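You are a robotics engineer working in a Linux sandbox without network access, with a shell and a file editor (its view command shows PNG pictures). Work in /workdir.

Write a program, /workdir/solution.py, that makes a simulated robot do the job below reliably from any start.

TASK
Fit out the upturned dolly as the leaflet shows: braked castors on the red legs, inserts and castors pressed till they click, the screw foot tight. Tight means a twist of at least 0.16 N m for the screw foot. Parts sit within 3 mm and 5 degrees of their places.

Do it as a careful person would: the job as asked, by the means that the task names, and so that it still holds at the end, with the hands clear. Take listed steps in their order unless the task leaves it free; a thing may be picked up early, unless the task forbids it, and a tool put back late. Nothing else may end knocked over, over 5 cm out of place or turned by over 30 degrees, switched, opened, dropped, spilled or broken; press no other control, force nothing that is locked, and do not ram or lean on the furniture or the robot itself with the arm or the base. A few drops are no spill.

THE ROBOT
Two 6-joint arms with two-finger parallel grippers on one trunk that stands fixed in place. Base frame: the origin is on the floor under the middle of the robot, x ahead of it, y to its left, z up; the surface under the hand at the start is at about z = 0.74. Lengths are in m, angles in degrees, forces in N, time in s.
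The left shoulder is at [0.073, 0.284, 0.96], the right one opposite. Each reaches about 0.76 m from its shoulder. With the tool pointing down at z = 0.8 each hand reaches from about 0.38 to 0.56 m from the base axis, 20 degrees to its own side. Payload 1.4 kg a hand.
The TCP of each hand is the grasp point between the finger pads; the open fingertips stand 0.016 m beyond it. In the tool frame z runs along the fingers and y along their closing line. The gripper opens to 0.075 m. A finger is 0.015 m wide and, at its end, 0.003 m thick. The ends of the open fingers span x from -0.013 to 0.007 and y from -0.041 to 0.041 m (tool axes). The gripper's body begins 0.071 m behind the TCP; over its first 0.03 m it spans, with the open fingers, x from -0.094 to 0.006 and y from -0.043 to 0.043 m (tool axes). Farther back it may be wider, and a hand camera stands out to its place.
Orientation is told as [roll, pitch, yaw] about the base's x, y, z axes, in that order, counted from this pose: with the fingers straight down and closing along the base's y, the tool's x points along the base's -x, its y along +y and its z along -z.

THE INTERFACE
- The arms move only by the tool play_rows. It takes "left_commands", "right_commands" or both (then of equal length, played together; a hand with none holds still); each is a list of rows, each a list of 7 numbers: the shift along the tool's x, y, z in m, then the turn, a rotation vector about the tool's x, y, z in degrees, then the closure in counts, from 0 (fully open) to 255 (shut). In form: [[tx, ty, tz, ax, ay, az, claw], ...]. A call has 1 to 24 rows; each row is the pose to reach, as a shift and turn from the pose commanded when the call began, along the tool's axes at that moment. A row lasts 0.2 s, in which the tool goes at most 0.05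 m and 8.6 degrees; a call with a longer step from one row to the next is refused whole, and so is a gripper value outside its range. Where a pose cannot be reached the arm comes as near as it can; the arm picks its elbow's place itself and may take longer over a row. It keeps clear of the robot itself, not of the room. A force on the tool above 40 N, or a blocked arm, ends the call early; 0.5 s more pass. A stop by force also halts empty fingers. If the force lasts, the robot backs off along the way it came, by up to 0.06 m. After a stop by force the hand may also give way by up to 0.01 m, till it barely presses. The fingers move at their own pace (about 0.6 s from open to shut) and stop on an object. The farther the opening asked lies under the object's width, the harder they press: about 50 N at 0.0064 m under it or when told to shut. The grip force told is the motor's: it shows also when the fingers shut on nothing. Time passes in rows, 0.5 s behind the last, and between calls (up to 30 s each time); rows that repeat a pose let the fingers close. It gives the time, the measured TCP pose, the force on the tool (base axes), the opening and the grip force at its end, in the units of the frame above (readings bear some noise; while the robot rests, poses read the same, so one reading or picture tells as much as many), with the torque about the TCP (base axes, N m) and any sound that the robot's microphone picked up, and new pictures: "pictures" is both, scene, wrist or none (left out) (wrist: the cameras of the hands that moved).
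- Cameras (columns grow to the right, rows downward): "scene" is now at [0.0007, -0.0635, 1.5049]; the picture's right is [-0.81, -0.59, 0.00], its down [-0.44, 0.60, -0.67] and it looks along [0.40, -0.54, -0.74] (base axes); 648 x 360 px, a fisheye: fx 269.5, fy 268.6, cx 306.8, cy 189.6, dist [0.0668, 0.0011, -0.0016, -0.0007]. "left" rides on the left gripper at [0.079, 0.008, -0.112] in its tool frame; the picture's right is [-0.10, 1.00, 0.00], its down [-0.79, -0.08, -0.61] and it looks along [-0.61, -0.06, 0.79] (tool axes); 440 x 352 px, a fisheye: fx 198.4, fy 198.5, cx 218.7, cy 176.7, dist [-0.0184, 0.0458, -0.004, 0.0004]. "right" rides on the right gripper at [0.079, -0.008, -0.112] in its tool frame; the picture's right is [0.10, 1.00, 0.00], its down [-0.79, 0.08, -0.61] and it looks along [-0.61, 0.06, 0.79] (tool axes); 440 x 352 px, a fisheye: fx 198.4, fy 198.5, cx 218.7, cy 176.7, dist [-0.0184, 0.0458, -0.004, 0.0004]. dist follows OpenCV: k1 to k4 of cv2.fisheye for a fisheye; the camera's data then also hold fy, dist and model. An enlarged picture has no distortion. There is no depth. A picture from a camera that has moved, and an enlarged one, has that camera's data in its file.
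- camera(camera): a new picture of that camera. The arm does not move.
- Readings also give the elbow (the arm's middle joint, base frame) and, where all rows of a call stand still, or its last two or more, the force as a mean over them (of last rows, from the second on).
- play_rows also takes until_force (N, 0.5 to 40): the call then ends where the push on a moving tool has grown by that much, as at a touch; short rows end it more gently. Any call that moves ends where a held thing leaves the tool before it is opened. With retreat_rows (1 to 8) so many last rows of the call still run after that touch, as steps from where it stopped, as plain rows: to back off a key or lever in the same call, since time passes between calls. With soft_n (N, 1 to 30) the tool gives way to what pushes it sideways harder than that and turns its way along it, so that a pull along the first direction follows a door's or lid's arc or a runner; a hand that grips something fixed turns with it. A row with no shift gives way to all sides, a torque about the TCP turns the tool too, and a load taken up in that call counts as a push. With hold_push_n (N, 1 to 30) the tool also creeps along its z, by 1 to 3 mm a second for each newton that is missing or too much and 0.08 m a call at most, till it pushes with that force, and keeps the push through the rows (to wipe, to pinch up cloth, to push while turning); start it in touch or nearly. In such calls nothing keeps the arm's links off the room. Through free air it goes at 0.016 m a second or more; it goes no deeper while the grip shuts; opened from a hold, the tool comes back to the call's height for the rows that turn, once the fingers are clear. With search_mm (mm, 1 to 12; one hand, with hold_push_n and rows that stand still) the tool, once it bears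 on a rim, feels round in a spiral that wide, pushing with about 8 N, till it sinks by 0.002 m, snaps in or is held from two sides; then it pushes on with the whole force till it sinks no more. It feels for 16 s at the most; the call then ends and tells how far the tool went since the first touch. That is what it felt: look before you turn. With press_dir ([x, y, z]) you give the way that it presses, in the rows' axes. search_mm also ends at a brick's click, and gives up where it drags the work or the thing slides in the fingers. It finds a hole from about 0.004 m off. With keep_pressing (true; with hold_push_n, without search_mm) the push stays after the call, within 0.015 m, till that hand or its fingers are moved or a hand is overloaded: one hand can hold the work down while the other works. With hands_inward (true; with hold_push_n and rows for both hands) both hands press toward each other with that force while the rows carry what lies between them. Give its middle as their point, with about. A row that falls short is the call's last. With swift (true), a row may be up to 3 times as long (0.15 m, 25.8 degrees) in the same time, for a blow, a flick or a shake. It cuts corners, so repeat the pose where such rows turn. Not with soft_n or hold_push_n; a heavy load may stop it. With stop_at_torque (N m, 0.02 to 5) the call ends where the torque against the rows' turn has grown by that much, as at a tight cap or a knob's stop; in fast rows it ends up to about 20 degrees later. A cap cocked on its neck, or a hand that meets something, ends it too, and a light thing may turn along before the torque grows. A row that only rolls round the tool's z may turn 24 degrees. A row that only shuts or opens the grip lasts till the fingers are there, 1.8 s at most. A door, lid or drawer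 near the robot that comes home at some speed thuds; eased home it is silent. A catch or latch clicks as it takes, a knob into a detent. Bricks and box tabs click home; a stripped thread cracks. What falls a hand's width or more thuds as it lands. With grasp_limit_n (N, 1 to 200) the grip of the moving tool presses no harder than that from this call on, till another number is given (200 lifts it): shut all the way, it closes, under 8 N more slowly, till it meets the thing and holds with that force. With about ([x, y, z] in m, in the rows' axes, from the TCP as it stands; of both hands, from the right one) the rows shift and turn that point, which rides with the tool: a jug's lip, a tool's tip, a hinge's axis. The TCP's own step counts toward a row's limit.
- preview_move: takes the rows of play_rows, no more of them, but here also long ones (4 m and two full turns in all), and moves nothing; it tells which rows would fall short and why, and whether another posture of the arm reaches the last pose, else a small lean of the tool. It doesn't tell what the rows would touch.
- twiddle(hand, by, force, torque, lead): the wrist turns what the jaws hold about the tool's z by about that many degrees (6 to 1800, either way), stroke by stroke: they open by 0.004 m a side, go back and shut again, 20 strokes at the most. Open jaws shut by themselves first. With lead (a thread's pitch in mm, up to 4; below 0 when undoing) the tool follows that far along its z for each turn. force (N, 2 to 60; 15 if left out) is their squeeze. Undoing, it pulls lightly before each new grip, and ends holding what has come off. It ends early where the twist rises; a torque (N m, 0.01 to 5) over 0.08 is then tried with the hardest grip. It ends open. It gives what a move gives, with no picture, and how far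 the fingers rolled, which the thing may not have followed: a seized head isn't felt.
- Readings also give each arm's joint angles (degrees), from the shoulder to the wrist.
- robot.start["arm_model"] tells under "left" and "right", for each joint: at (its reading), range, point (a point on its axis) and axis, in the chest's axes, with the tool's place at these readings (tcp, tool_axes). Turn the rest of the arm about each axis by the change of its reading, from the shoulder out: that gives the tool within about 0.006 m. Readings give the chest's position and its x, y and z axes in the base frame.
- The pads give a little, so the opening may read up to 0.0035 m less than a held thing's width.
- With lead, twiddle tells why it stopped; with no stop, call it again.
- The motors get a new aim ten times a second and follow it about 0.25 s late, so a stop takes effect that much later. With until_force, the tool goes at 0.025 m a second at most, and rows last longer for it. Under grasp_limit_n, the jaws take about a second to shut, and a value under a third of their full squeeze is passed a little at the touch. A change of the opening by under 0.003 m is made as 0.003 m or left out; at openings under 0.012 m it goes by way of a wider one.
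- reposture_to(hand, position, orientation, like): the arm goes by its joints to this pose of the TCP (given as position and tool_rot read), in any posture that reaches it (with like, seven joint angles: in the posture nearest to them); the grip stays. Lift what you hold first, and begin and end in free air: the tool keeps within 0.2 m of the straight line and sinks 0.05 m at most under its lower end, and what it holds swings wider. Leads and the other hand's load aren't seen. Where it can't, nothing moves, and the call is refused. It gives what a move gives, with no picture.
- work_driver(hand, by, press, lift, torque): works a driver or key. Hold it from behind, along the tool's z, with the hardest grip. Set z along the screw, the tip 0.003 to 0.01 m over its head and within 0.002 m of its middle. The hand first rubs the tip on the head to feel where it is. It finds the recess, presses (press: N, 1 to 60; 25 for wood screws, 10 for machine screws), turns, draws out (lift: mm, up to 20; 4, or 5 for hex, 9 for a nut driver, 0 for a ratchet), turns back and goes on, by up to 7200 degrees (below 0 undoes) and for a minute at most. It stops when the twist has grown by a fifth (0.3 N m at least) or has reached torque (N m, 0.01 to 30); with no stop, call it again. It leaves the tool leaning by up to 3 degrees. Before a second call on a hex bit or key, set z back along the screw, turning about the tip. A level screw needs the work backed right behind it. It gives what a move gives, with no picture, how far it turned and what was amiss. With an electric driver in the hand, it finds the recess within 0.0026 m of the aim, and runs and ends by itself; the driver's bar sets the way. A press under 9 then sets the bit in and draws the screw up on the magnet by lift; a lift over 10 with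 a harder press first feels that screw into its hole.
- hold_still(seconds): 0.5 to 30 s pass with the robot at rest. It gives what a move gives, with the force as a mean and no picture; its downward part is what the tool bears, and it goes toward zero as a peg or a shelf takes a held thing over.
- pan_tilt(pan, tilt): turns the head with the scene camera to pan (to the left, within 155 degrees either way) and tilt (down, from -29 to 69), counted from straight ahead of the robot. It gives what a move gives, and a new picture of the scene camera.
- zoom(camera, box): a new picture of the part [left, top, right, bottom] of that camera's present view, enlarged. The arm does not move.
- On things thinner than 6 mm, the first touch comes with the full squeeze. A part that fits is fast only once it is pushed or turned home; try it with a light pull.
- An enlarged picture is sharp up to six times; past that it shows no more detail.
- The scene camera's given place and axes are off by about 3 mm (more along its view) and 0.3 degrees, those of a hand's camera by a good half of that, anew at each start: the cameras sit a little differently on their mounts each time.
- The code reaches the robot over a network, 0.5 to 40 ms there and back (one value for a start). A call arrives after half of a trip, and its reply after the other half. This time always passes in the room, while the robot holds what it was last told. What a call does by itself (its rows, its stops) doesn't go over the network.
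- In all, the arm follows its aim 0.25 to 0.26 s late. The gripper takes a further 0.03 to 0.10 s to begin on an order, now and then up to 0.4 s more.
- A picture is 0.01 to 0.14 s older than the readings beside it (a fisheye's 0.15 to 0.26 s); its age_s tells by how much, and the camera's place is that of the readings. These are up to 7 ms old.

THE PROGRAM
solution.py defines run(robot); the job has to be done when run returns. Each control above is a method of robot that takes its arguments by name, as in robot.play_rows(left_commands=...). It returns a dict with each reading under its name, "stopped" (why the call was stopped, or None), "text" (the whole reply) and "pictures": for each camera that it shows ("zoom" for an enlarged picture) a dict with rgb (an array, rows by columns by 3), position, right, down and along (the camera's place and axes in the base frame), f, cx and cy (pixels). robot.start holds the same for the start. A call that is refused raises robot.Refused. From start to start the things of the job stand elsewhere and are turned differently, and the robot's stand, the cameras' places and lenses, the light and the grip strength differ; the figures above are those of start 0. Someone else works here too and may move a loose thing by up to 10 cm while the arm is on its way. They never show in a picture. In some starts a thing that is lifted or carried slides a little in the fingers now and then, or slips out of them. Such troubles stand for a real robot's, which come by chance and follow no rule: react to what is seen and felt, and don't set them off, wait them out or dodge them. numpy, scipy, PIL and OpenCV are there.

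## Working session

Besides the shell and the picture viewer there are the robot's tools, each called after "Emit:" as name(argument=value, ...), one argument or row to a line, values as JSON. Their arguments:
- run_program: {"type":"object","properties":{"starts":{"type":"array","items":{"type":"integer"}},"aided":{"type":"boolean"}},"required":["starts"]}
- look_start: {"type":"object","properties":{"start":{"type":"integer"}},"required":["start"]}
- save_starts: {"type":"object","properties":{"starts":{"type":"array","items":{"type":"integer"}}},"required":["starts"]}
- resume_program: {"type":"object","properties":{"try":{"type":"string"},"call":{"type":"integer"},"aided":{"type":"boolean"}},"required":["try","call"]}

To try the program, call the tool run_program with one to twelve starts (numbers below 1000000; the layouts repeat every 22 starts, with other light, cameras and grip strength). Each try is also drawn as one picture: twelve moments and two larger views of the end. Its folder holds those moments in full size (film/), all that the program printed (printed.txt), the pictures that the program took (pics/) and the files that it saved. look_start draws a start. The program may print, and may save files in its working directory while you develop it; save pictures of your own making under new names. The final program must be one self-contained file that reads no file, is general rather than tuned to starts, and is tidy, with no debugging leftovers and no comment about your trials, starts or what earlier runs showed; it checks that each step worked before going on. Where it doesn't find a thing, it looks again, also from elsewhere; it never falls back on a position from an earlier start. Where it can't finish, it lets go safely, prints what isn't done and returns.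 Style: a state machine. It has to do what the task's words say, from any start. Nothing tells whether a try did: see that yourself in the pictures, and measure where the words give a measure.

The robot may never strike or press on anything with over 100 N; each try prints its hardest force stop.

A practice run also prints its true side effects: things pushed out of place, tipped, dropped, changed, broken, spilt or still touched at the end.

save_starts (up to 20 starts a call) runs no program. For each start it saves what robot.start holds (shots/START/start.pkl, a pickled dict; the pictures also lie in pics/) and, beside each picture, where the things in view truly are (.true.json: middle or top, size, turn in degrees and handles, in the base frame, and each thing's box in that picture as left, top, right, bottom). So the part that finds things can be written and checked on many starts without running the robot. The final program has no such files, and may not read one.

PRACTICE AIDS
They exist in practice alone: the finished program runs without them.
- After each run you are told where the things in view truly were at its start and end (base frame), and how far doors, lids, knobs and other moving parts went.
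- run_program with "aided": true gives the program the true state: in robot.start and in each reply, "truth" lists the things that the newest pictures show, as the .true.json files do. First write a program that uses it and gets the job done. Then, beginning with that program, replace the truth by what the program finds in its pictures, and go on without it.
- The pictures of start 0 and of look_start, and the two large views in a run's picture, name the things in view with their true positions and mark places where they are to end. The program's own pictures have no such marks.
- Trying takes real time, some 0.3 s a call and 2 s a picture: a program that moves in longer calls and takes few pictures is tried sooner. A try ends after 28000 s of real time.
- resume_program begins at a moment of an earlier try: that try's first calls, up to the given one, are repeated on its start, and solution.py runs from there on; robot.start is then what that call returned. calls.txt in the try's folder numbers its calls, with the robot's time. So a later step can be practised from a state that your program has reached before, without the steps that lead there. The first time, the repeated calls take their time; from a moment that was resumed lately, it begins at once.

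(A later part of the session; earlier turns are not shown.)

View /tmp/a.png

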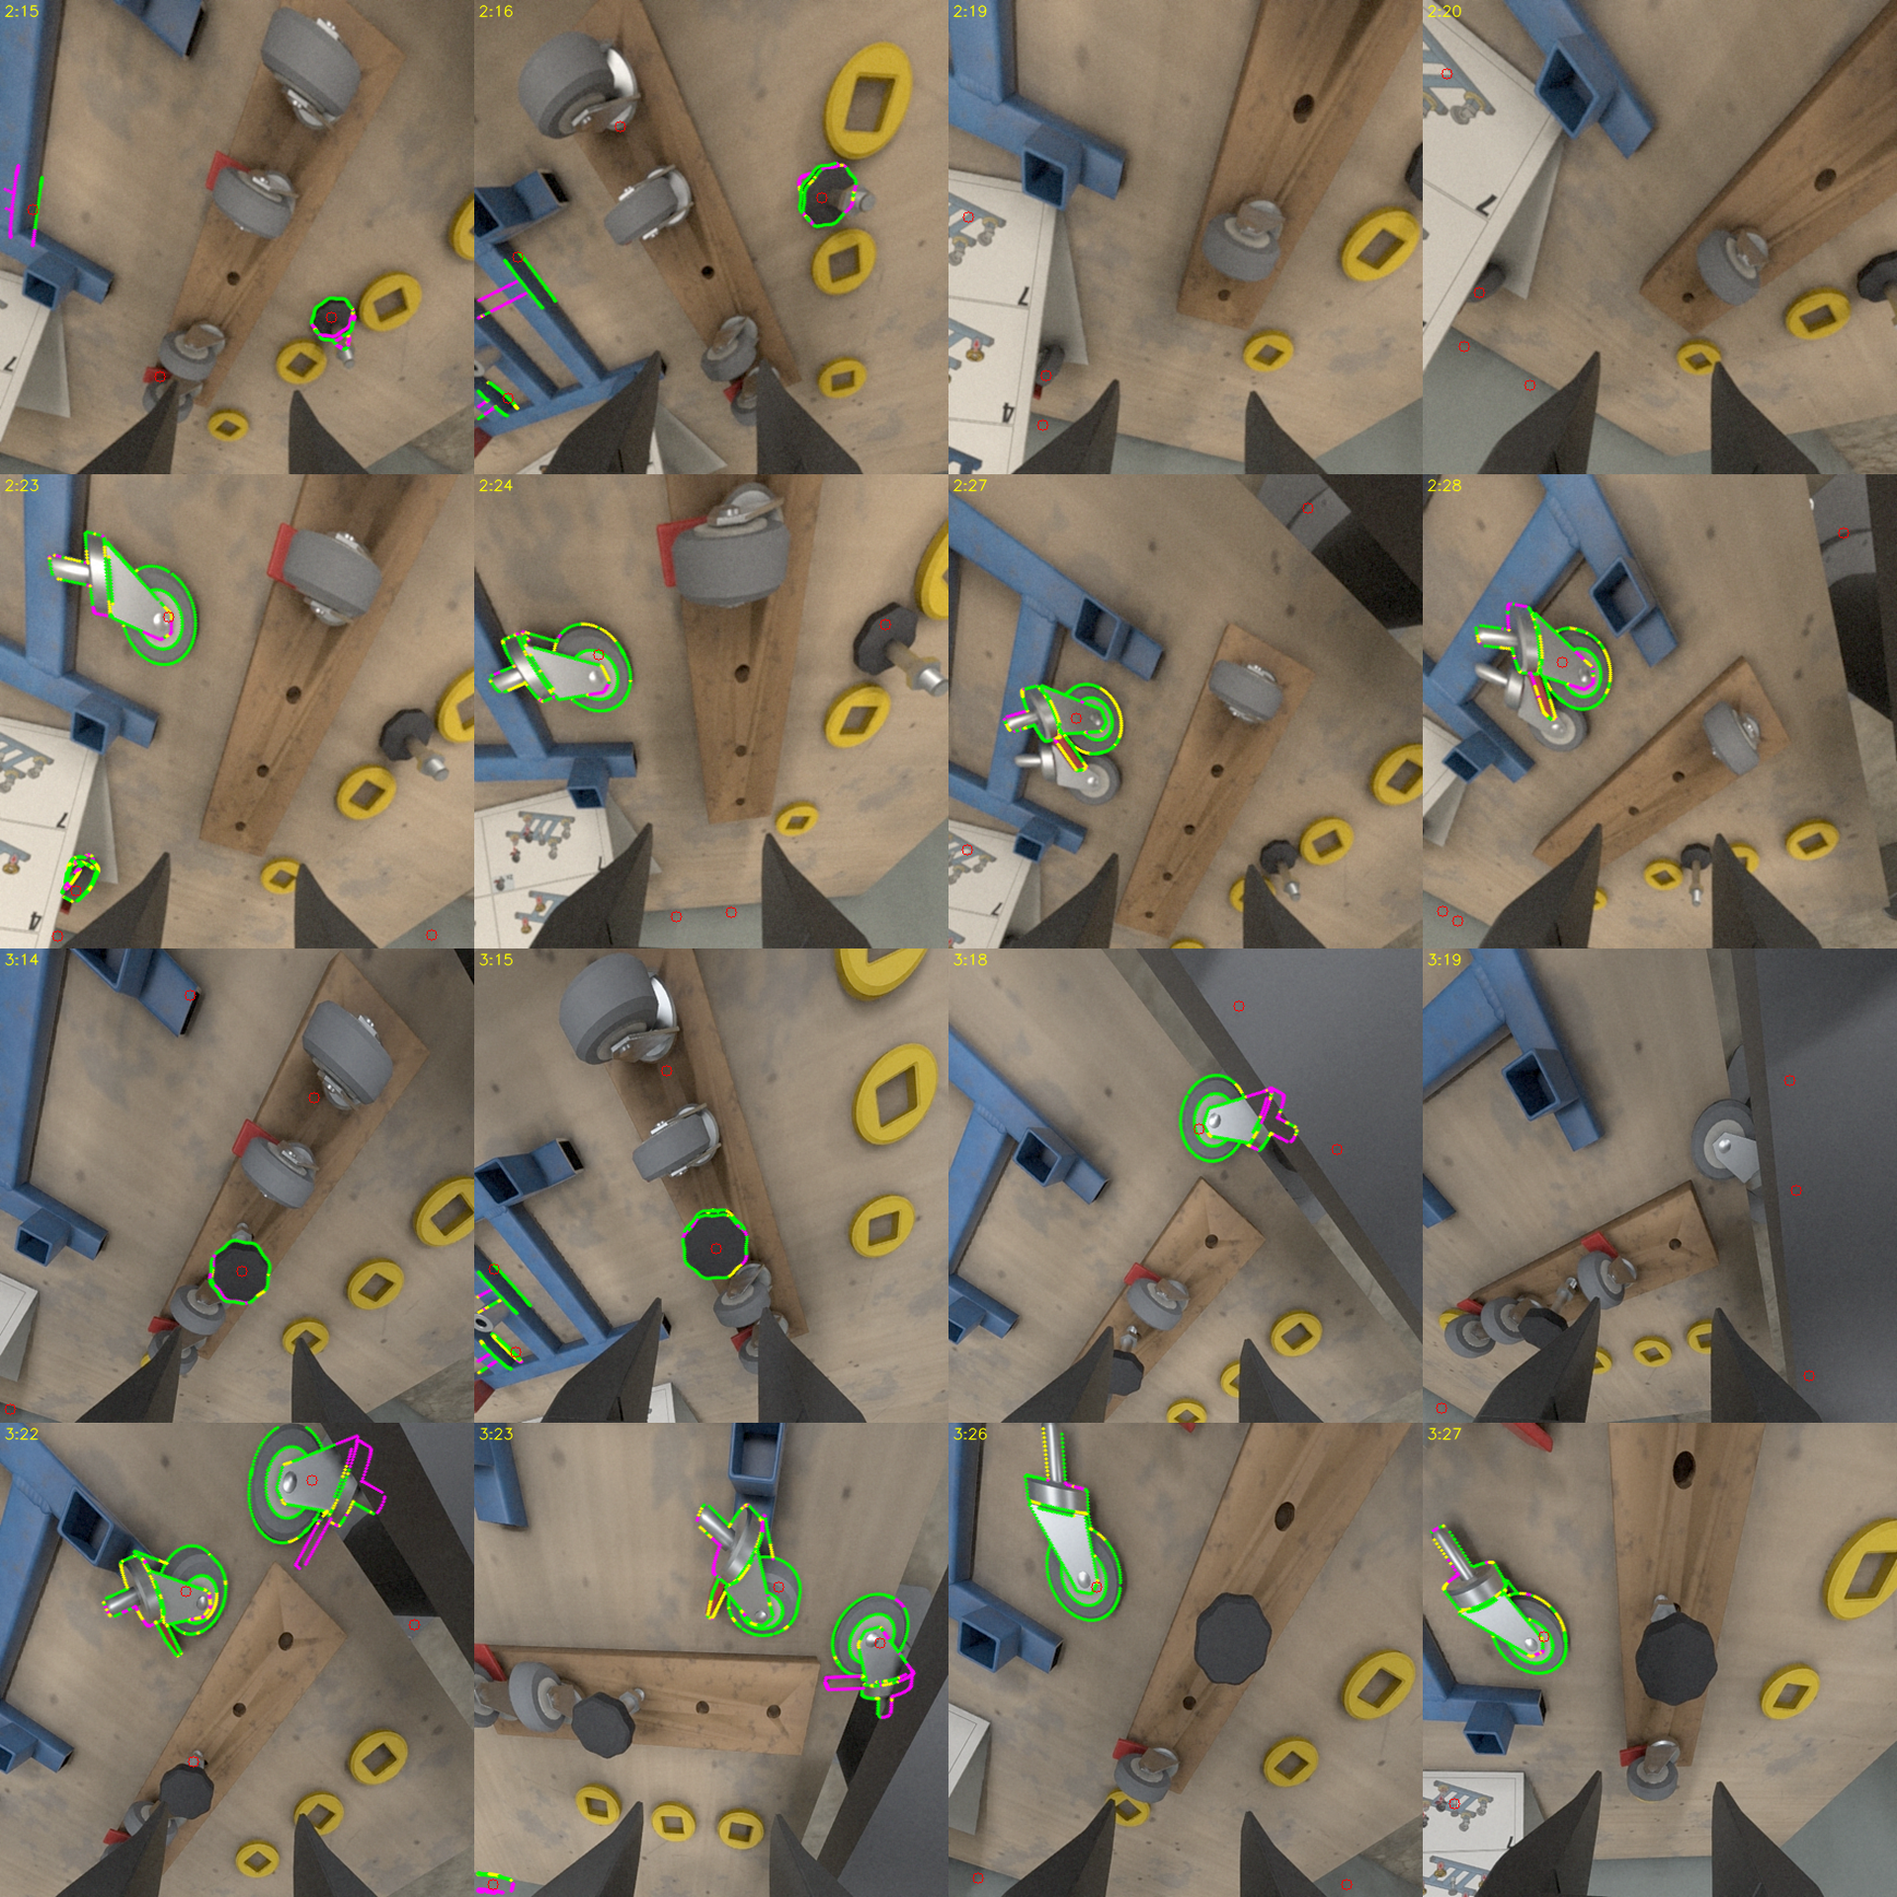

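View /tmp/b.png

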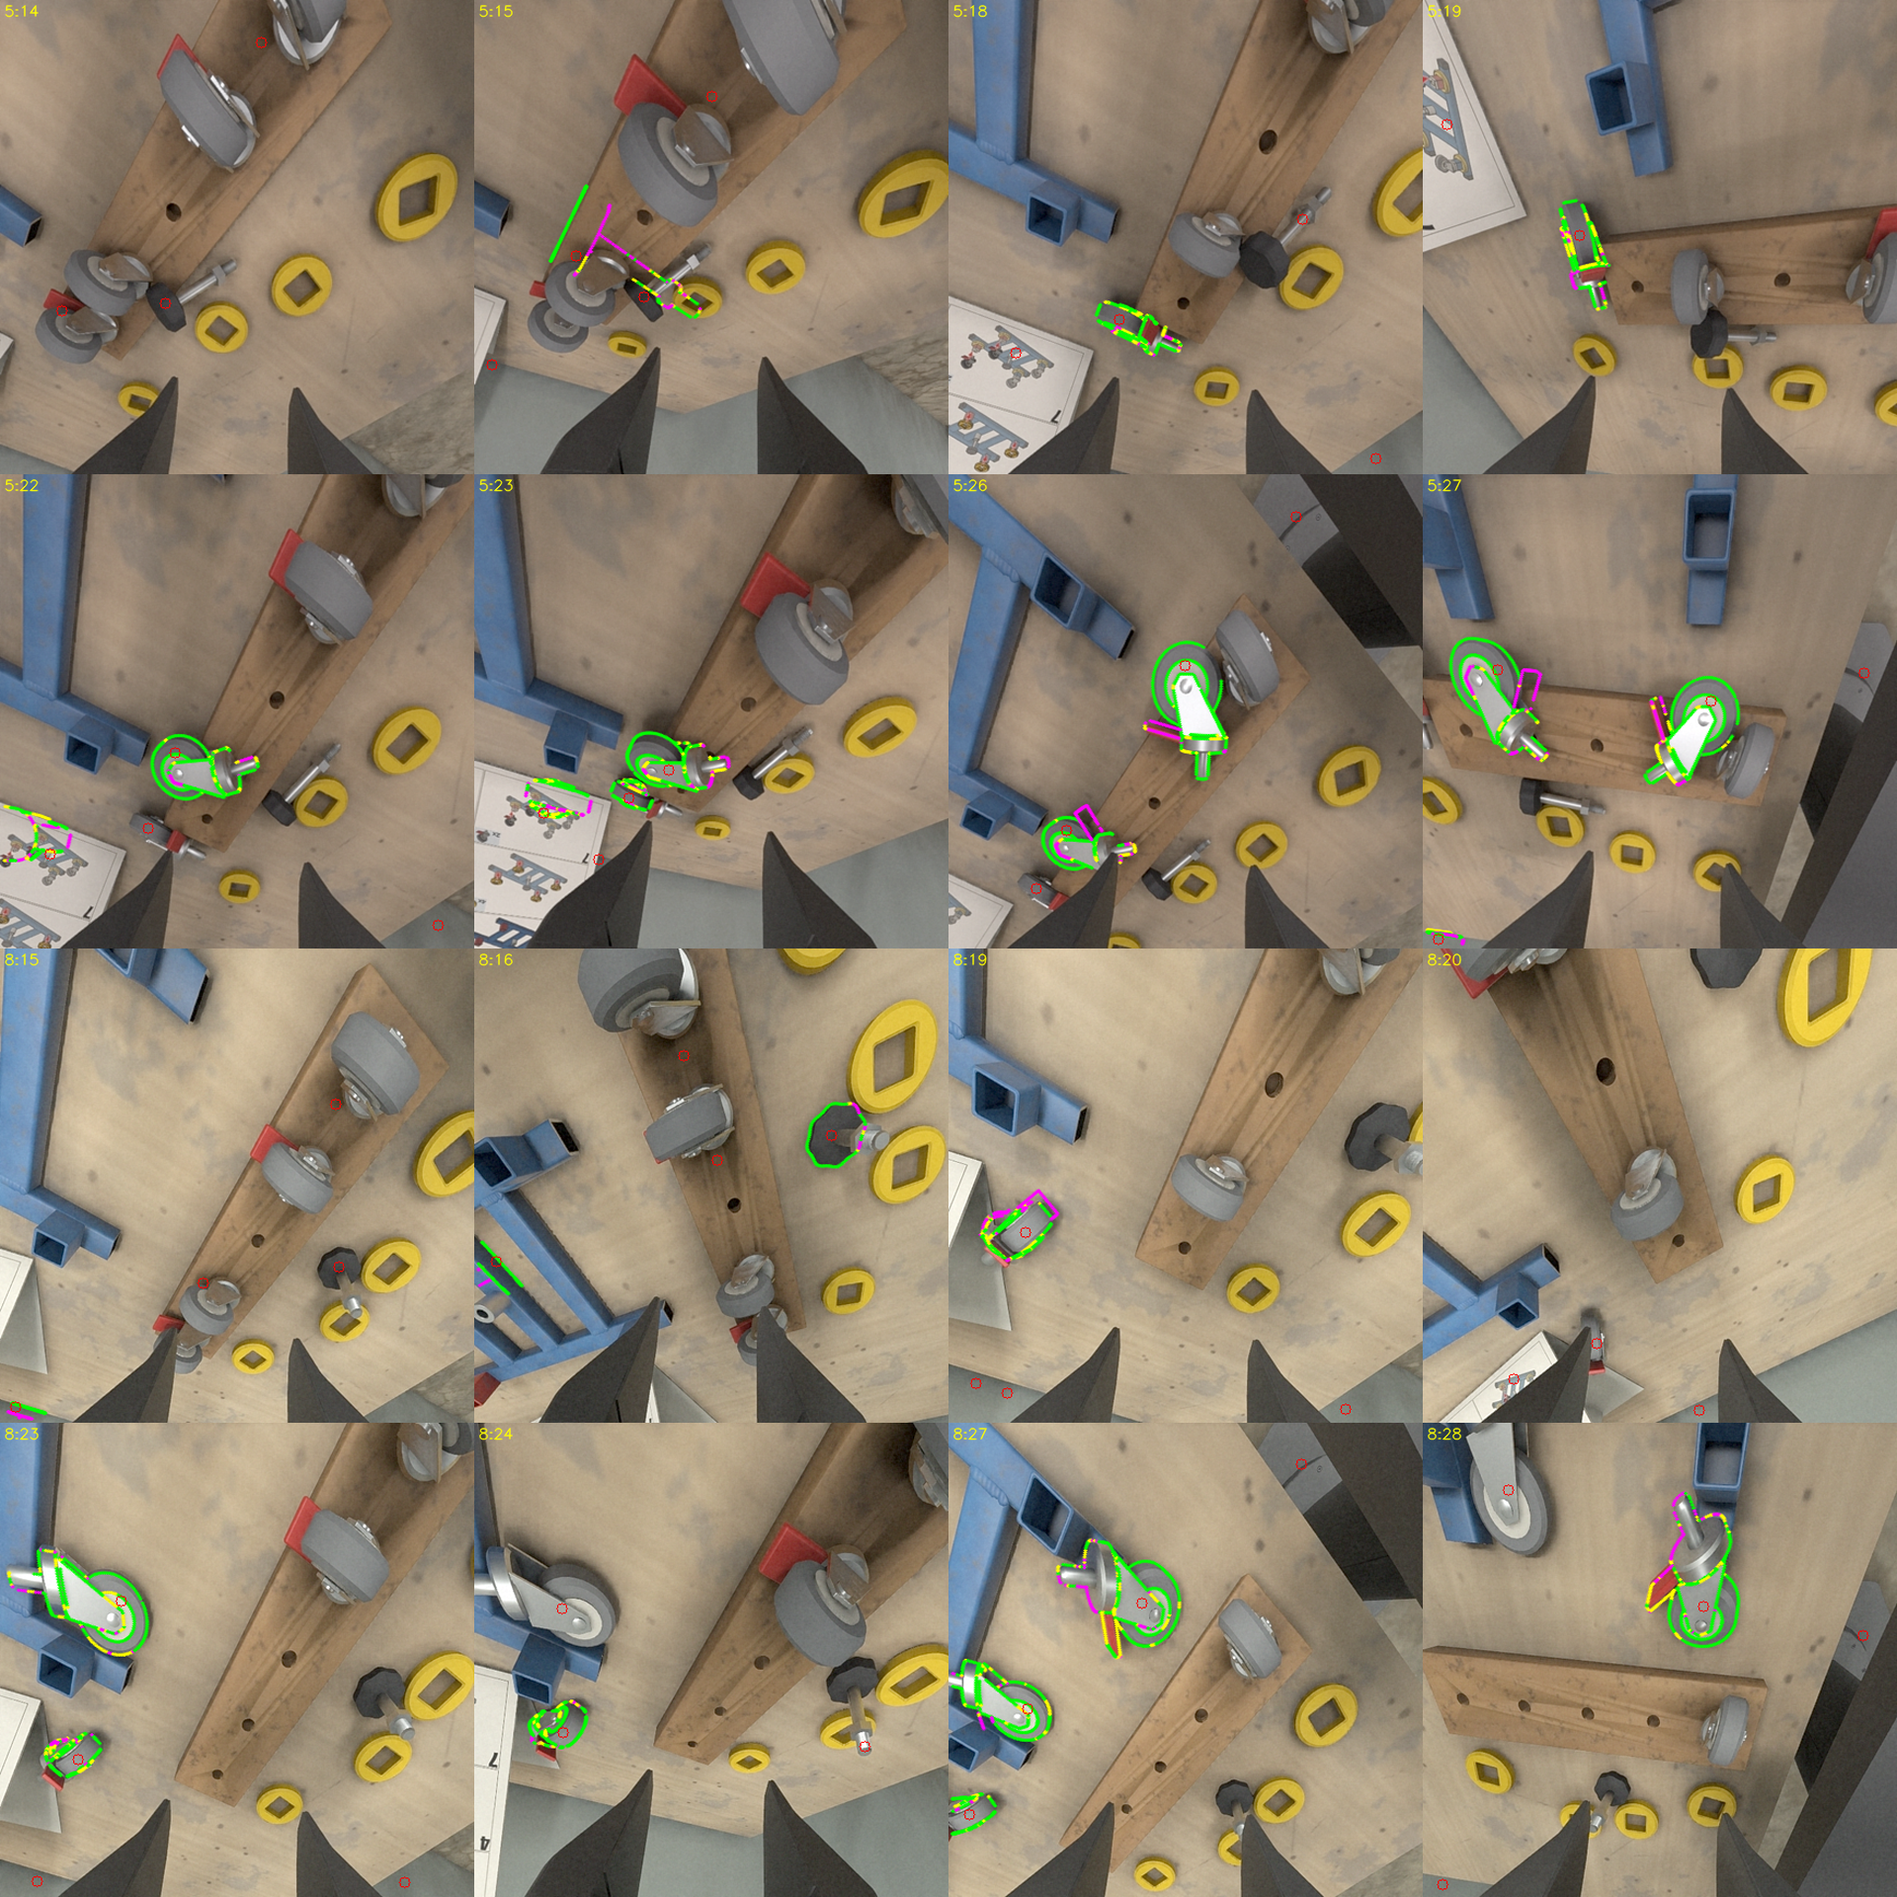

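```bash
cd /workdir; ls; ls dev src; wc -l src/*; cat dev/build.sh
```

```text
__pycache__
dev
pics
runs
shots
solution.py
src
start0
dev:
build.sh
chk.py
dv.py
e1.py
e2.py
e3.py
e4.py
e5.py
e6.py
ed.py
f1.py
f2.py
g1.py
h1.py
h2.py
k1.py
k2.py
k3.py
lay.py
lib0.py
lib1.py
lint.py
log.py
m1.py
m10.py
m11.py
m2.py
m3.py
m4.py
m5.py
m6.py
m7.py
m8.py
m9.py
n1.py
n10.py
n11.py
n2.py
n3.py
n4.py
n5.py
n6.py
n7.py
n8.py
n9.py
old
p1.py
p2.py
q1.py
q2.py
q3.py
q4.py
q5.py
q6.py
r1.py
r2.py
r3.py
r4.py
r5.py
r6.py
r7.py
r8.py
r9.py
rp.py
s1.py
s2.py
s3.py
s4.py
sh2.py
show.py
t1.py
t10.py
t11.py
t12.py
t13.py
t14.py
t15.py
t16.py
t17.py
t18.py
t2.py
t20.py
t21.py
t3.py
t4.py
t5.py
t6.py
t7.py
t8.py
t9.py
tab.py
u1.py
u2.py
u3.py
u4.py
u5.py
u6.py
util.py
x_drop.py
x_fall.py
x_k.py
x_probe.py
x_ring.py
z1.py

src:
a_geometry.py
b_vision.py
c_arm.py
d_things.py
e_space.py
f_find.py
g_hand.py
h_plan.py
i_eyes.py
j_job.py
    88 src/a_geometry.py
   354 src/b_vision.py
   204 src/c_arm.py
   247 src/d_things.py
    92 src/e_space.py
   165 src/f_find.py
   216 src/g_hand.py
   273 src/h_plan.py
   175 src/i_eyes.py
   476 src/j_job.py
  2290 total
#!/bin/sh
cd /workdir; cat src/[a-y]_*.py > solution.py; for f in "$@"; do cat dev/$f >> solution.py; done; python -m py_compile solution.py && wc -l solution.py
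```

```bash
cd /workdir; cat src/d_things.py src/f_find.py
```

```text
# ---------------------------------------------------------------- the things of the job (sizes in mm)
# A part's origin is where it bears on its seat, and it goes in along its -z.

I = np.eye(4)
RAIL_END, RAIL_Y, LEG_X, LEG_TOP, BOSS_TOP, TUBE = 160, 90, 122, 65, 55, 12.5
RACK_TOP, RACK_SLOTS = 30, (-124, -62, 0, 62, 124)
UPWARD = np.array([0.02 * Z, 0.04 * Z])


def at(x=0.0, y=0.0, z=0.0):
    return shift(x * MM, y * MM, z * MM)


def sections(*rows):
    """Sections of a body from rows of (z, half width, corner radius), or of (z, radius) where it is round."""
    return [tuple(np.array(v) * MM for v in (row[0], row[1], row[-1])) for row in rows]


def box(x, y, z, T=I):
    """A box for the collision checks, from its extents: its pose and half sizes."""
    low, high = np.array([x, y, z], float).T
    return T @ at(*(low + high) / 2), (high - low) / 2 * MM


def dolly_shape():
    shape, tube = Shape(3 * MM, gloss=0.55), (TUBE, 3.6)
    for sy in (-1, 1):
        shape.body(at(0, sy * RAIL_Y, TUBE) @ turn(Y, 90), sections((-RAIL_END, *tube), (RAIL_END, *tube)), "blue",
                   ends=(False, False))
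        for sx in (-1, 1):
            end = at(sx * RAIL_END, sy * RAIL_Y, TUBE) @ turn(Y, 90 * sx)
            shape.mouth(end, 10.5 * MM, 0.8 * MM, "light", "light")
            points, normals, tangents = section(TUBE * MM, 3.5 * MM, shape.spacing)
            shape.edge(end, points, tangents, normals, Z, 0, None, "blue")
            top = normals @ end[2, :3] > 0.9
            shape.edge(end, points[top], tangents[top], normals[top], Z, 0, "blue")
            leg = at(sx * LEG_X, sy * RAIL_Y)
            shape.body(leg, sections((2 * TUBE, TUBE, 2.3), (LEG_TOP, TUBE, 2.3)), "red" if sx > 0 else "blue",
                       ends=(False, True))
            shape.mouth(leg @ at(z=LEG_TOP), 10.5 * MM, 0.8 * MM, "light", "light")
    for x in (-75, 0, 75):
        shape.body(at(x, 0, TUBE) @ turn(X, 90), sections((-74.5, *tube), (74.5, *tube)), "blue", ends=(False, False))
    shape.body(I, sections((2 * TUBE, 10.5), (BOSS_TOP, 10.5)), "light", ends=(False, True))
    return shape.mouth(at(z=BOSS_TOP), 5 * MM, 5 * MM, "light", "light")


def buffer_shape():
    shape = Shape(1 * MM)
    shape.body(I, sections((-14, 8.6, 2), (-10, 10.4, 2), (0, 10.4, 2)), "black", ends=(True, False))
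    return shape.body(I, sections((0, 12.45, 1.5), (13.5, 12.45, 1.5), (16, 9.85, 1.5)), "black")


def foot_shape():
    shape = Shape(1.5 * MM)
    shape.body(I, sections((-20, 4), (-18, 5), (0, 5)), "steel", ends=(True, False))
    shape.body(I, sections((0, 8.2), (6, 8.2)), "steel")
    shape.body(I, sections((6, 5), (54, 5)), "steel", ends=(False, False))
    shape.solids.append(Solid(prism(sections((54.3, 19.2), (65.7, 19.2)))))
    angle = np.arange(96)[:, None] * np.pi / 48
    lobes = (20 + 0.75 * np.cos(8 * angle)) * (X * np.cos(angle) + Y * np.sin(angle)) * MM
    tangents = unit(np.roll(lobes, -1, 0) - np.roll(lobes, 1, 0))
    shape.edge(at(z=66), lobes, tangents, Z, np.cross(tangents, Z), 0, "black", "light")
    shape.edge(at(z=54), lobes, tangents, np.cross(tangents, Z), -Z, 0, "black")
    return shape


def ring_shape():
    shape = Shape(1.5 * MM)
    shape.body(I, sections((0, 25), (3, 28), (13, 28), (16, 25)), "yellow", creases={2: "light"},
               hole=sections((-1, 13.85, 1), (17, 13.85, 1)))
    for face in (at(z=14.4), at(z=1.6) @ turn(X, 180)):
        shape.mouth(face, 13.15 * MM, 2.2 * MM, "yellow", "light", flare=1)
    return shape


def insert_shape():
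    shape = Shape(1 * MM)
    shape.body(I, sections((-21, 9.1, 1), (-19, 10.3, 1), (0, 10.3, 1)), "white", ends=(True, False))
    shape.body(I, sections((0, 12.5, 1.9), (10, 12.5, 1.9), (11, 11.5, 1.9)), "white",
               hole=sections((-1, 6.5), (13, 6.5)))
    return shape.mouth(at(z=9.3), 5.7 * MM, 5.7 * MM, "light", "light", flare=1)


def castor_shape(braked):
    shape = Shape(1.5 * MM)
    shape.body(I, sections((-22, 4), (-20, 5), (0, 5)), "steel", ends=(True, False))
    shape.body(I, sections((0, 18), (10, 18), (12, 16)), "steel", creases={1: "steel", 2: "steel"})
    wheel = at(14.3, 0, 42) @ turn(X, 90)
    shape.body(wheel, sections((-9, 22), (-6, 25), (6, 25), (9, 22)), "grey")
    fork = np.array([(-16, 11), (17, 11), (23.8, 42), (19.3, 49.2), (9.3, 49.2), (4.8, 42)]) * MM
    for side, y in ((0, 13), (180, -11.3)):
        shape.body(wheel @ turn(X, side), sections((8, 15.2), (9.3, 15.2)), "light", ends=(False, True),
                   creases={1: "light"})
        shape.plate(at(y=y) @ turn(X, 90), fork, 1.7 * MM, "steel")
    if braked:
        shape.body(at(45.5, 0, 17) @ turn(Y, 77), sections((-28, (2, 10.5), 1), (0, (2, 10.5), 1)), "red",
                   ends=(False, True))
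    return shape


def finger_shape():
    """The outlines of the wide open fingers, in the tool's frame."""
    shape = Shape(1.5 * MM)
    outer = np.array([(7, 41.05, 14), (7, 43.15, 2), (7, 45.25, -10), (7, 53.55, -30)])
    inner = np.array([(6, 36.95, 15), (-8, 38.15, 15), (-20, 38.45, 2), (-34, 39.65, -12), (-50, 40.95, -28)])
    tip = np.array([(7, 38, 16.6), (7, 40.5, 16.6)])
    for side in (-1, 1):
        for line, faces in ((outer, (X, side * Y)), (inner, (-side * Y, unit(Z - X / 2))), (tip, (X, Z))):
            points = line * (1, side, 1) * MM
                shape.line(I, a, b, *faces, 0, "black")
    return shape


def pinch(T, tilt):
    """The tool's pose with its pads on T's z axis, leaning by tilt, and its lowest corner at T's level."""
    leaning = turn(Y, -tilt) @ pose(axes=FLIPPED) @ at(z=-12)
    corners = carry(leaning, np.array([(7, 0, 16), (-8, 0, 16)]) * MM)
    return T @ shift(z=-corners[:, 2].min()) @ leaning


def upright_grips(level, yaws, tilts, width, T=I):
    """Grips as (pose of the tool in the part's frame, width between the pads)."""
    return [(T @ pinch(at(z=level) @ turn(Z, yaw), tilt), width) for yaw in yaws for tilt in tilts]


def edge_grips(behind, width):
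    """Grips on a lying buffer with the fingers' straight edge so far behind its shoulder."""
    grips = []
    for side, tilt in itertools.product(SQUARE, (-20, -10, 0, 10, 20, 30, 40)):
        grip = pinch(at(z=-9 + max(tilt, 0) / 4), tilt)
        (x0, _, z0), (x1, _, z1) = carry(grip, np.array([(7, 0, 16), (7, 0, -20)]) * MM)
        edge = min(x0, np.interp(TUBE * MM, (z0, z1), (x0, x1)))
        grips.append((turn(Z, side) @ turn(Y, -90) @ shift(behind * MM - edge) @ grip, width))
    return grips


def turning_grips():
    """Grips on a lying buffer from every side, by which it can be laid down anew."""
    return [grip for side in SQUARE for x, yaws, width in ((6, (0,), 25), (8, (180,), 25), (1, (90, 270), 30))
            for grip in upright_grips(-8, yaws, (0, 15, 30, 40, 47), width, turn(Z, side) @ turn(Y, -90) @ at(x))]


class Kind:
    """A sort of thing: its looks, its bulk, and for a part how it lies, is held and goes in.

    Pokes are like grips, with the fingertips behind the part to push it home."""

    def __init__(self, name, shape, colour, boxes, rests=(I,), turns=(0,), grips=(), pokes=(), depth=0, squeeze=200,
                 nudge=10, soft=False, clicks=False, likeness=0.7, solidity=0.0):
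        self.name, self.shape, self.colour, self.boxes, self.rests = name, shape, colour, boxes, rests
        self.turns = np.array([turn(Z, angle) for angle in turns])
        self.grips, self.widths = np.array([g[0] for g in grips]), np.array([g[1] for g in grips]) * MM
        self.pokes, self.poke_widths = np.array([g[0] for g in pokes]), np.array([g[1] for g in pokes]) * MM
        self.depth, self.squeeze, self.soft, self.clicks, self.likeness = depth * MM, squeeze, soft, clicks, likeness
        self.nudge, self.solidity = nudge, solidity
        grid = np.array(list(itertools.product((-1, 0, 1), repeat=3)))
        self.points = np.vstack([carry(T, half * grid) for T, half in boxes])
        self.middle = (self.points.min(0) + self.points.max(0)) / 2
        self.radius = np.linalg.norm(self.points - self.middle, axis=1).max()

    def balls(self, T=I):
        return np.pad(carry(T, self.points), ((0, 0), (0, 1)))


def castor_kind(name, braked):
    boxes = [box((-5, 5), (-5, 5), (-22, 0)), box((-18, 18), (-18, 18), (0, 12)), box((-13, 24), (-15, 15), (12, 49)),
             box((-10, 39), (-9, 9), (32, 52)), box((-3, 31), (-9, 9), (20, 66))]
    return Kind(name, castor_shape(braked), "grey", boxes + [box((18, 46), (-11, 11), (9, 19))] * braked, rests=[],
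                grips=upright_grips(31, (90, 270), (-15, 0, 15, 30, 45), 50, at(14.3)),
                pokes=upright_grips(66.5, (0, 180), (0,), 4, at(14.3)), depth=22, clicks=True, likeness=0.58)


SQUARE = (0, 90, 180, 270)
WIDE = (-TUBE, TUBE)
DOLLY = Kind("dolly", dolly_shape(), "blue",
             [box((-RAIL_END, RAIL_END), WIDE, (0, 25), at(y=y)) for y in (-RAIL_Y, RAIL_Y)]
             + [box(WIDE, (-RAIL_Y, RAIL_Y), (0, 25), at(x)) for x in (-75, 0, 75)]
             + [box(WIDE, WIDE, (0, LEG_TOP), at(x, y)) for x in (-LEG_X, LEG_X) for y in (-RAIL_Y, RAIL_Y)]
             + [box((-11, 11), (-11, 11), (0, BOSS_TOP))],
             grips=[g for x in (-75, 75) for g in upright_grips(7, (90, 270), (0,), 25, at(x))], likeness=0.55)
RACK = Kind("rack", Shape(4 * MM).body(I, sections((0, (33, 153), 0.5), (RACK_TOP, (33, 153), 0.5)), "wood"), "wood",
            [box((-33, 33), (-153, 153), (0, RACK_TOP))], turns=(0, 180), likeness=0.33)
SHEET = np.array([(0, -210), (297, -210), (297, 210), (0, 210)]) * MM
LEAFLET = Kind("leaflet", Shape(8 * MM).plate(turn(Y, -60), SHEET, 0.5 * MM, "paper"), "white",
               [box((0, 297), (-210, 210), (-30, 2), turn(Y, -60))], likeness=0.55)
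BUFFER = Kind("end buffer", buffer_shape(), "black", [box(WIDE, WIDE, (0, 16)), box((-10, 10), (-10, 10), (-14, 0))],
              rests=[at(z=TUBE) @ turn(Y, 90), at(z=16) @ turn(Y, 180), at(z=14)], turns=SQUARE,
              grips=edge_grips(2.5, 25) + turning_grips(), pokes=edge_grips(16, 13), depth=14, squeeze=20, nudge=4.5,
              soft=True, solidity=0.75)
FOOT = Kind("screw foot", foot_shape(), "black",
            [box((-5, 5), (-5, 5), (-20, 0)), box((-8, 8), (-8, 8), (0, 54)), box((-19, 19), (-19, 19), (54, 66))],
            rests=[], turns=range(0, 360, 45), grips=upright_grips(50, range(0, 360, 45), (0,), 42), depth=20,
            squeeze=20, likeness=0.58)
RING = Kind("bumper ring", ring_shape(), "yellow",
            [box((-26, 26), (-11, 11), (0, 16), turn(Z, angle)) for angle in (0, 45, 90, 135)], turns=SQUARE,
            grips=upright_grips(3, range(0, 360, 15), (0, 15, 30, 40), 56),
            pokes=upright_grips(16, SQUARE, (0,), 36), depth=40, squeeze=16, nudge=7, soft=True, solidity=0.6)
INSERT = Kind("leg insert", insert_shape(), "white", [box(WIDE, WIDE, (0, 11)), box((-10, 10), (-10, 10), (-21, 0))],
              rests=[at(z=21), at(z=12.4) @ turn(Y, 83.5), at(z=11) @ turn(Y, 180)], turns=SQUARE,
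              grips=upright_grips(4.5, SQUARE, (-15, 0, 15, 30, 45), 25)
              + upright_grips(-9, SQUARE, (45,), 25, turn(X, 180)),
              pokes=upright_grips(11, SQUARE, (0,), 15), depth=21, clicks=True, solidity=0.25)
PLAIN, BRAKED = castor_kind("plain castor", False), castor_kind("braked castor", True)
PARTS = (FOOT, PLAIN, BRAKED, RING, INSERT, BUFFER)
FINGERS = finger_shape()


class Thing:
    """A thing on the table; a part that has been fitted has a seat. It is sure once the hand's camera has seen it."""

    def __init__(self, kind, T):
        self.kind, self.T, self.seat, self.sure = kind, T, None, False
        self.propped, self.way = False, UPWARD    # whether it lies otherwise than on the table, and how it comes free
        self.tries = []                           # closing lines of the grips that have not lifted it

    def middle(self):
        return carry(self.T, self.kind.middle)

    def solids(self):
        return [solid.moved(self.T, 1.5 * MM) for solid in self.kind.shape.solids]


class Seat:
    """A place on the dolly that takes a part."""

    def __init__(self, kind, T, where):
        self.kind, self.T, self.where = kind, T, where
        self.part, self.fast, self.done = None, False, False    # fast: the part has clicked or is tight


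def leaflet_steps():
    """The seats in the dolly's frame (red legs toward +x), step by step as the leaflet shows them."""
    corners = [(sx, sy, f"{'red' if sx > 0 else 'blue'} corner {k + 1}") for sx in (-1, 1)
               for k, sy in enumerate((-1, 1))]

    def on_legs(kind, z, ends=(-1, 1)):
        return [Seat(kind, at(sx * LEG_X, sy * RAIL_Y, z), where) for sx, sy, where in corners if sx in ends]

    def in_rails(end):
        return [Seat(BUFFER, at(sx * RAIL_END, sy * RAIL_Y, TUBE) @ turn(Y, 90 * sx), where)
                for sx, sy, where in corners if sx == end]

    return [in_rails(1), in_rails(-1), [Seat(FOOT, at(z=BOSS_TOP), "middle boss")], on_legs(RING, 2 * TUBE),
            on_legs(INSERT, LEG_TOP), on_legs(PLAIN, LEG_TOP + 11, (-1,)), on_legs(BRAKED, LEG_TOP + 11, (1,))]


# ---------------------------------------------------------------- finding things

CELL = 0.003
GROUND = np.stack(np.meshgrid(np.arange(0.12, 0.85, CELL), np.arange(-0.95, 0.25, CELL), TABLE), -1)[:, :, 0]

# Tests on the logarithms of red, green and blue, taken against the table's.
COLOURS = {"blue": lambda r, g, b: b - r > 0.75,
           "yellow": lambda r, g, b: (g - b > 0.55) & (g > -0.5),
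           "black": lambda r, g, b: (r < -0.75) & (g < -0.55) & (b - r < 0.75),
           "white": lambda r, g, b: (b > 0.3) & (g > 0.1),
           "grey": lambda r, g, b: (b - r > 0.28) & (b - r < 0.75) & (g > -0.7) & (g < 0.2),
           "wood": lambda r, g, b: (r - b > 0.12) & (g < -0.15) & (r - g < 0.5)}


def hidden(view, points, blockers, depth=1.2):
    """Which points have a blocker before them, or behind them within so many times their distance."""
    eye = view.camera[:3, 3]
    return np.any([solid.first_hit(eye, points - eye) < depth for solid in blockers] + [np.zeros(len(points))], axis=0)


def table_tone(view, blockers):
    """The logarithms of the table's colour in a view, or None if too little of it shows."""
    bare = GROUND[::3, ::3].reshape(-1, 3)
    bare = bare[view.shows(view.pixels(bare)) & (np.abs(bare[:, :2] - (0.4, -0.38)) < (0.2, 0.45)).all(1)]
    bare = bare[~hidden(view, bare, blockers)]
    return np.median(np.log(view.sample(view.pixels(bare)[None], 1.0)[0] + 6), axis=0) if len(bare) > 30 else None


def coloured(kind, view, pixels, tone):
    return COLOURS[kind.colour](*np.moveaxis(np.log(view.sample(pixels, 1.0) + 6) - tone, -1, 0)) & view.shows(pixels)


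def convincing(kind, fit, view, tone):
    """Whether a fit has found most of a part's whole outline, with the part's colour inside it."""
    _, pixels, normals, _ = kind.shape.outline(fit.T, view, [])
    filled = coloured(kind, view, (pixels - 3 * normals)[None], tone).mean()
    return fit.found > max(0.66 * len(pixels), 75) and filled >= kind.solidity


def colour_spots(kind, view, height, blockers, tone, depth):
    """Places at that height where a patch of the kind's colour and size lies in plain sight, the likeliest first."""
    points = GROUND + Z * (height - TABLE)
    mask = coloured(kind, view, view.pixels(points), tone)
    mask[mask] = ~hidden(view, points[mask], blockers, depth)
    size = 0.45 * kind.radius / CELL
    inner, outer = (cv2.GaussianBlur(mask.astype(np.float32), (0, 0), size * k, borderType=cv2.BORDER_CONSTANT)
                    for k in (1, 2))
    worth = inner - outer
    peaks = (worth == maximum_filter(worth, int(3 * size))) & (worth > 0.04)
    return points[peaks][np.argsort(-worth[peaks])]


def lying_belief(T, across, height, tilt, spin):
    """Information on the pose T of a thing that lies on the table, in the thing's own axes."""
    axes = np.kron(np.eye(2), T[:3, :3])
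    return axes.T @ belief((across, across, height), (tilt, tilt, spin)) @ axes


def poses_about(kind, rest, place):
    """The ways a thing of that kind can lie in one of its rests with its middle over a place."""
    period, middle = 360 // len(kind.turns) if abs(rest[2, 2]) > 0.99 else 360, carry(rest, kind.middle)
    return [shift(place[0], place[1], TABLE) @ turn(Z, yaw) @ shift(-middle[0], -middle[1]) @ rest
            for yaw in range(0, period, 15 if kind.radius < 0.1 else 6)]


def propped_poses(kind, view, place):
    """Poses of a part that leans on something or lies on top of it, with its middle in line with a place."""
    poses = []
    leanings = [(0, 0.027), (15, 0.02), (25, 0), (48, 0)] + [(70, 0), (90, 0), (80, 0.03)] * (kind is RING)
    spins = range(0, 90 if kind is RING else 360, 30)
    for tilt, above in leanings:
        for yaw, spin in itertools.product(range(0, 360, 30) if tilt else (0,), spins):
            T = turn(Z, yaw) @ turn(Y, tilt) @ turn(Z, spin) @ kind.rests[0]
            middle = carry(T, kind.middle)
            height = TABLE + above + middle[2] - carry(T, kind.points)[:, 2].min()
            poses.append(pose(view.at_height(view.pixels(place), height) - middle) @ T)
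    return poses


def spun(thing):
    """A thing's pose, turned about the upright through its middle in all the ways that look different."""
    period = 360 // len(thing.kind.turns) if abs(thing.T[2, 2]) > 0.9 else 360
    return [pose(thing.middle()) @ turn(Z, yaw) @ pose(-thing.middle()) @ thing.T for yaw in range(0, period, 15)]


def levelled(view, T, height):
    """The pose moved along the line of sight to a known height."""
    return pose(view.at_height(view.pixels(T[:3, 3]), height), T[:3, :3])


def nearest_turn(kind, T, like):
    return min(T @ kind.turns, key=lambda other: apart(other, like)[1])


def locate(kind, guesses, view, blockers, reach, propped=False):
    """The best fit of a thing within reach mm of one of the guessed poses; None if nothing like it is there."""
    slack = kind.radius / MM * (7 if kind.radius < 0.1 else 3) * DEG
    slid = []
    for T in guesses:
        score, swung = slide_to_match(kind.shape, T, view, blockers, reach, slack / 2)
        before, after = carry(T, kind.middle), carry(swung, kind.middle)
        slid.append((score, pose(view.at_height(view.pixels(after), before[2]) - before) @ T))
    slid.sort(key=lambda entry: -entry[0])
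    reaches = [r for r in (16, 10, 6, 4) if r < 2 * slack] + [3, 2, 1.2, 0.8]
    height, tilt = (12, 10) if propped else (0.8 * slack, 0.1 * slack)
    fits = [fit_shape(kind.shape, T, [view], lying_belief(T, reach, height, tilt, 15), reaches, blockers)
            for score, T in slid[:12 if propped else 4] if score > max(0.25, 0.8 * slid[0][0])]
    return max((fit for fit in fits if fit.good(0.33)), key=Fit.worth, default=None)


def recognise(kind, view, place, blockers, tone, upset):
    """The thing of that kind at a spot of its colour, or None; one that is upset may lie in any way."""
    reach, finds = min(0.55 * kind.radius / MM, 70), []
    for rest in [*kind.rests, None] if upset else kind.rests[:1]:
        guesses = propped_poses(kind, view, place) if rest is None else poses_about(kind, rest, place)
        fit = locate(kind, guesses, view, blockers, reach, rest is None)
        if fit and fit.good(kind.likeness) and (kind not in PARTS or convincing(kind, fit, view, tone)):
            thing = Thing(kind, fit.T if rest is None else levelled(view, fit.T, TABLE + rest[2, 3]))
            thing.propped = rest is None
            finds.append((fit.share - 0.08 * thing.propped, thing))
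    return max(finds, key=lambda find: find[0])[1] if finds else None


def search(kind, view, blockers, count, upset=False):
    """Up to count things of a kind that lie on the table and are not among the blockers."""
    found, tone = [], table_tone(view, blockers)
    if tone is None:
        return found
    height = TABLE + carry(kind.rests[0], kind.middle)[2]
    for place in colour_spots(kind, view, height, blockers, tone, 0.8 if upset else 1.2)[:count + 5]:
        others = [solid for thing in found for solid in thing.solids()]
        if len(found) < count and not hidden(view, place[None], others)[0]:
            thing = recognise(kind, view, place, list(blockers) + others, tone, upset)
            found += [thing] if thing else []
    return found


def search_rack(rack, view, blockers):
    """The castors and the foot that stand in the rack's holes."""
    found = []
    for y in RACK_SLOTS:
        slot = rack.T @ at(0, y, RACK_TOP)
        if any(solid.distance(carry(slot, Z * 0.02)) < 0.01 for solid in blockers):
            continue
        fits = [(locate(kind, [slot @ turn(Z, yaw) for yaw in yaws], view, blockers, 8), kind)
                for kind, yaws in ((PLAIN, range(0, 360, 15)), (FOOT, (0, 15, 30)))]
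        fits = [(fit.share, fit.T, kind) for fit, kind in fits if fit and fit.good(kind.likeness)]
        if fits:
            _, T, kind = max(fits, key=lambda entry: entry[0])
            kind = castor_sort(T, view, blockers) if kind is PLAIN else kind
            if kind is not None:
                found.append(Thing(kind, levelled(view, T, slot[2, 3] + (2 * MM if kind is FOOT else 0))))
    return found


def castor_sort(T, view, blockers):
    """Braked or plain, by the red pedal; None if the pedal's place does not show."""
    points = carry(T, np.array(list(itertools.product((28, 32, 36, 40, 44), (-9, -6, -3, 0, 3, 6, 9), (16,)))) * MM)
    points = points[~hidden(view, points, list(blockers) + Thing(PLAIN, T).solids(), 1.0)]
    if len(points) < 4:
        return None
    red, green, _ = np.log(view.sample(view.pixels(points)[None], 0.6)[0] + 6).T
    return BRAKED if np.mean(red - green > 0.6) > 0.25 else PLAIN
```

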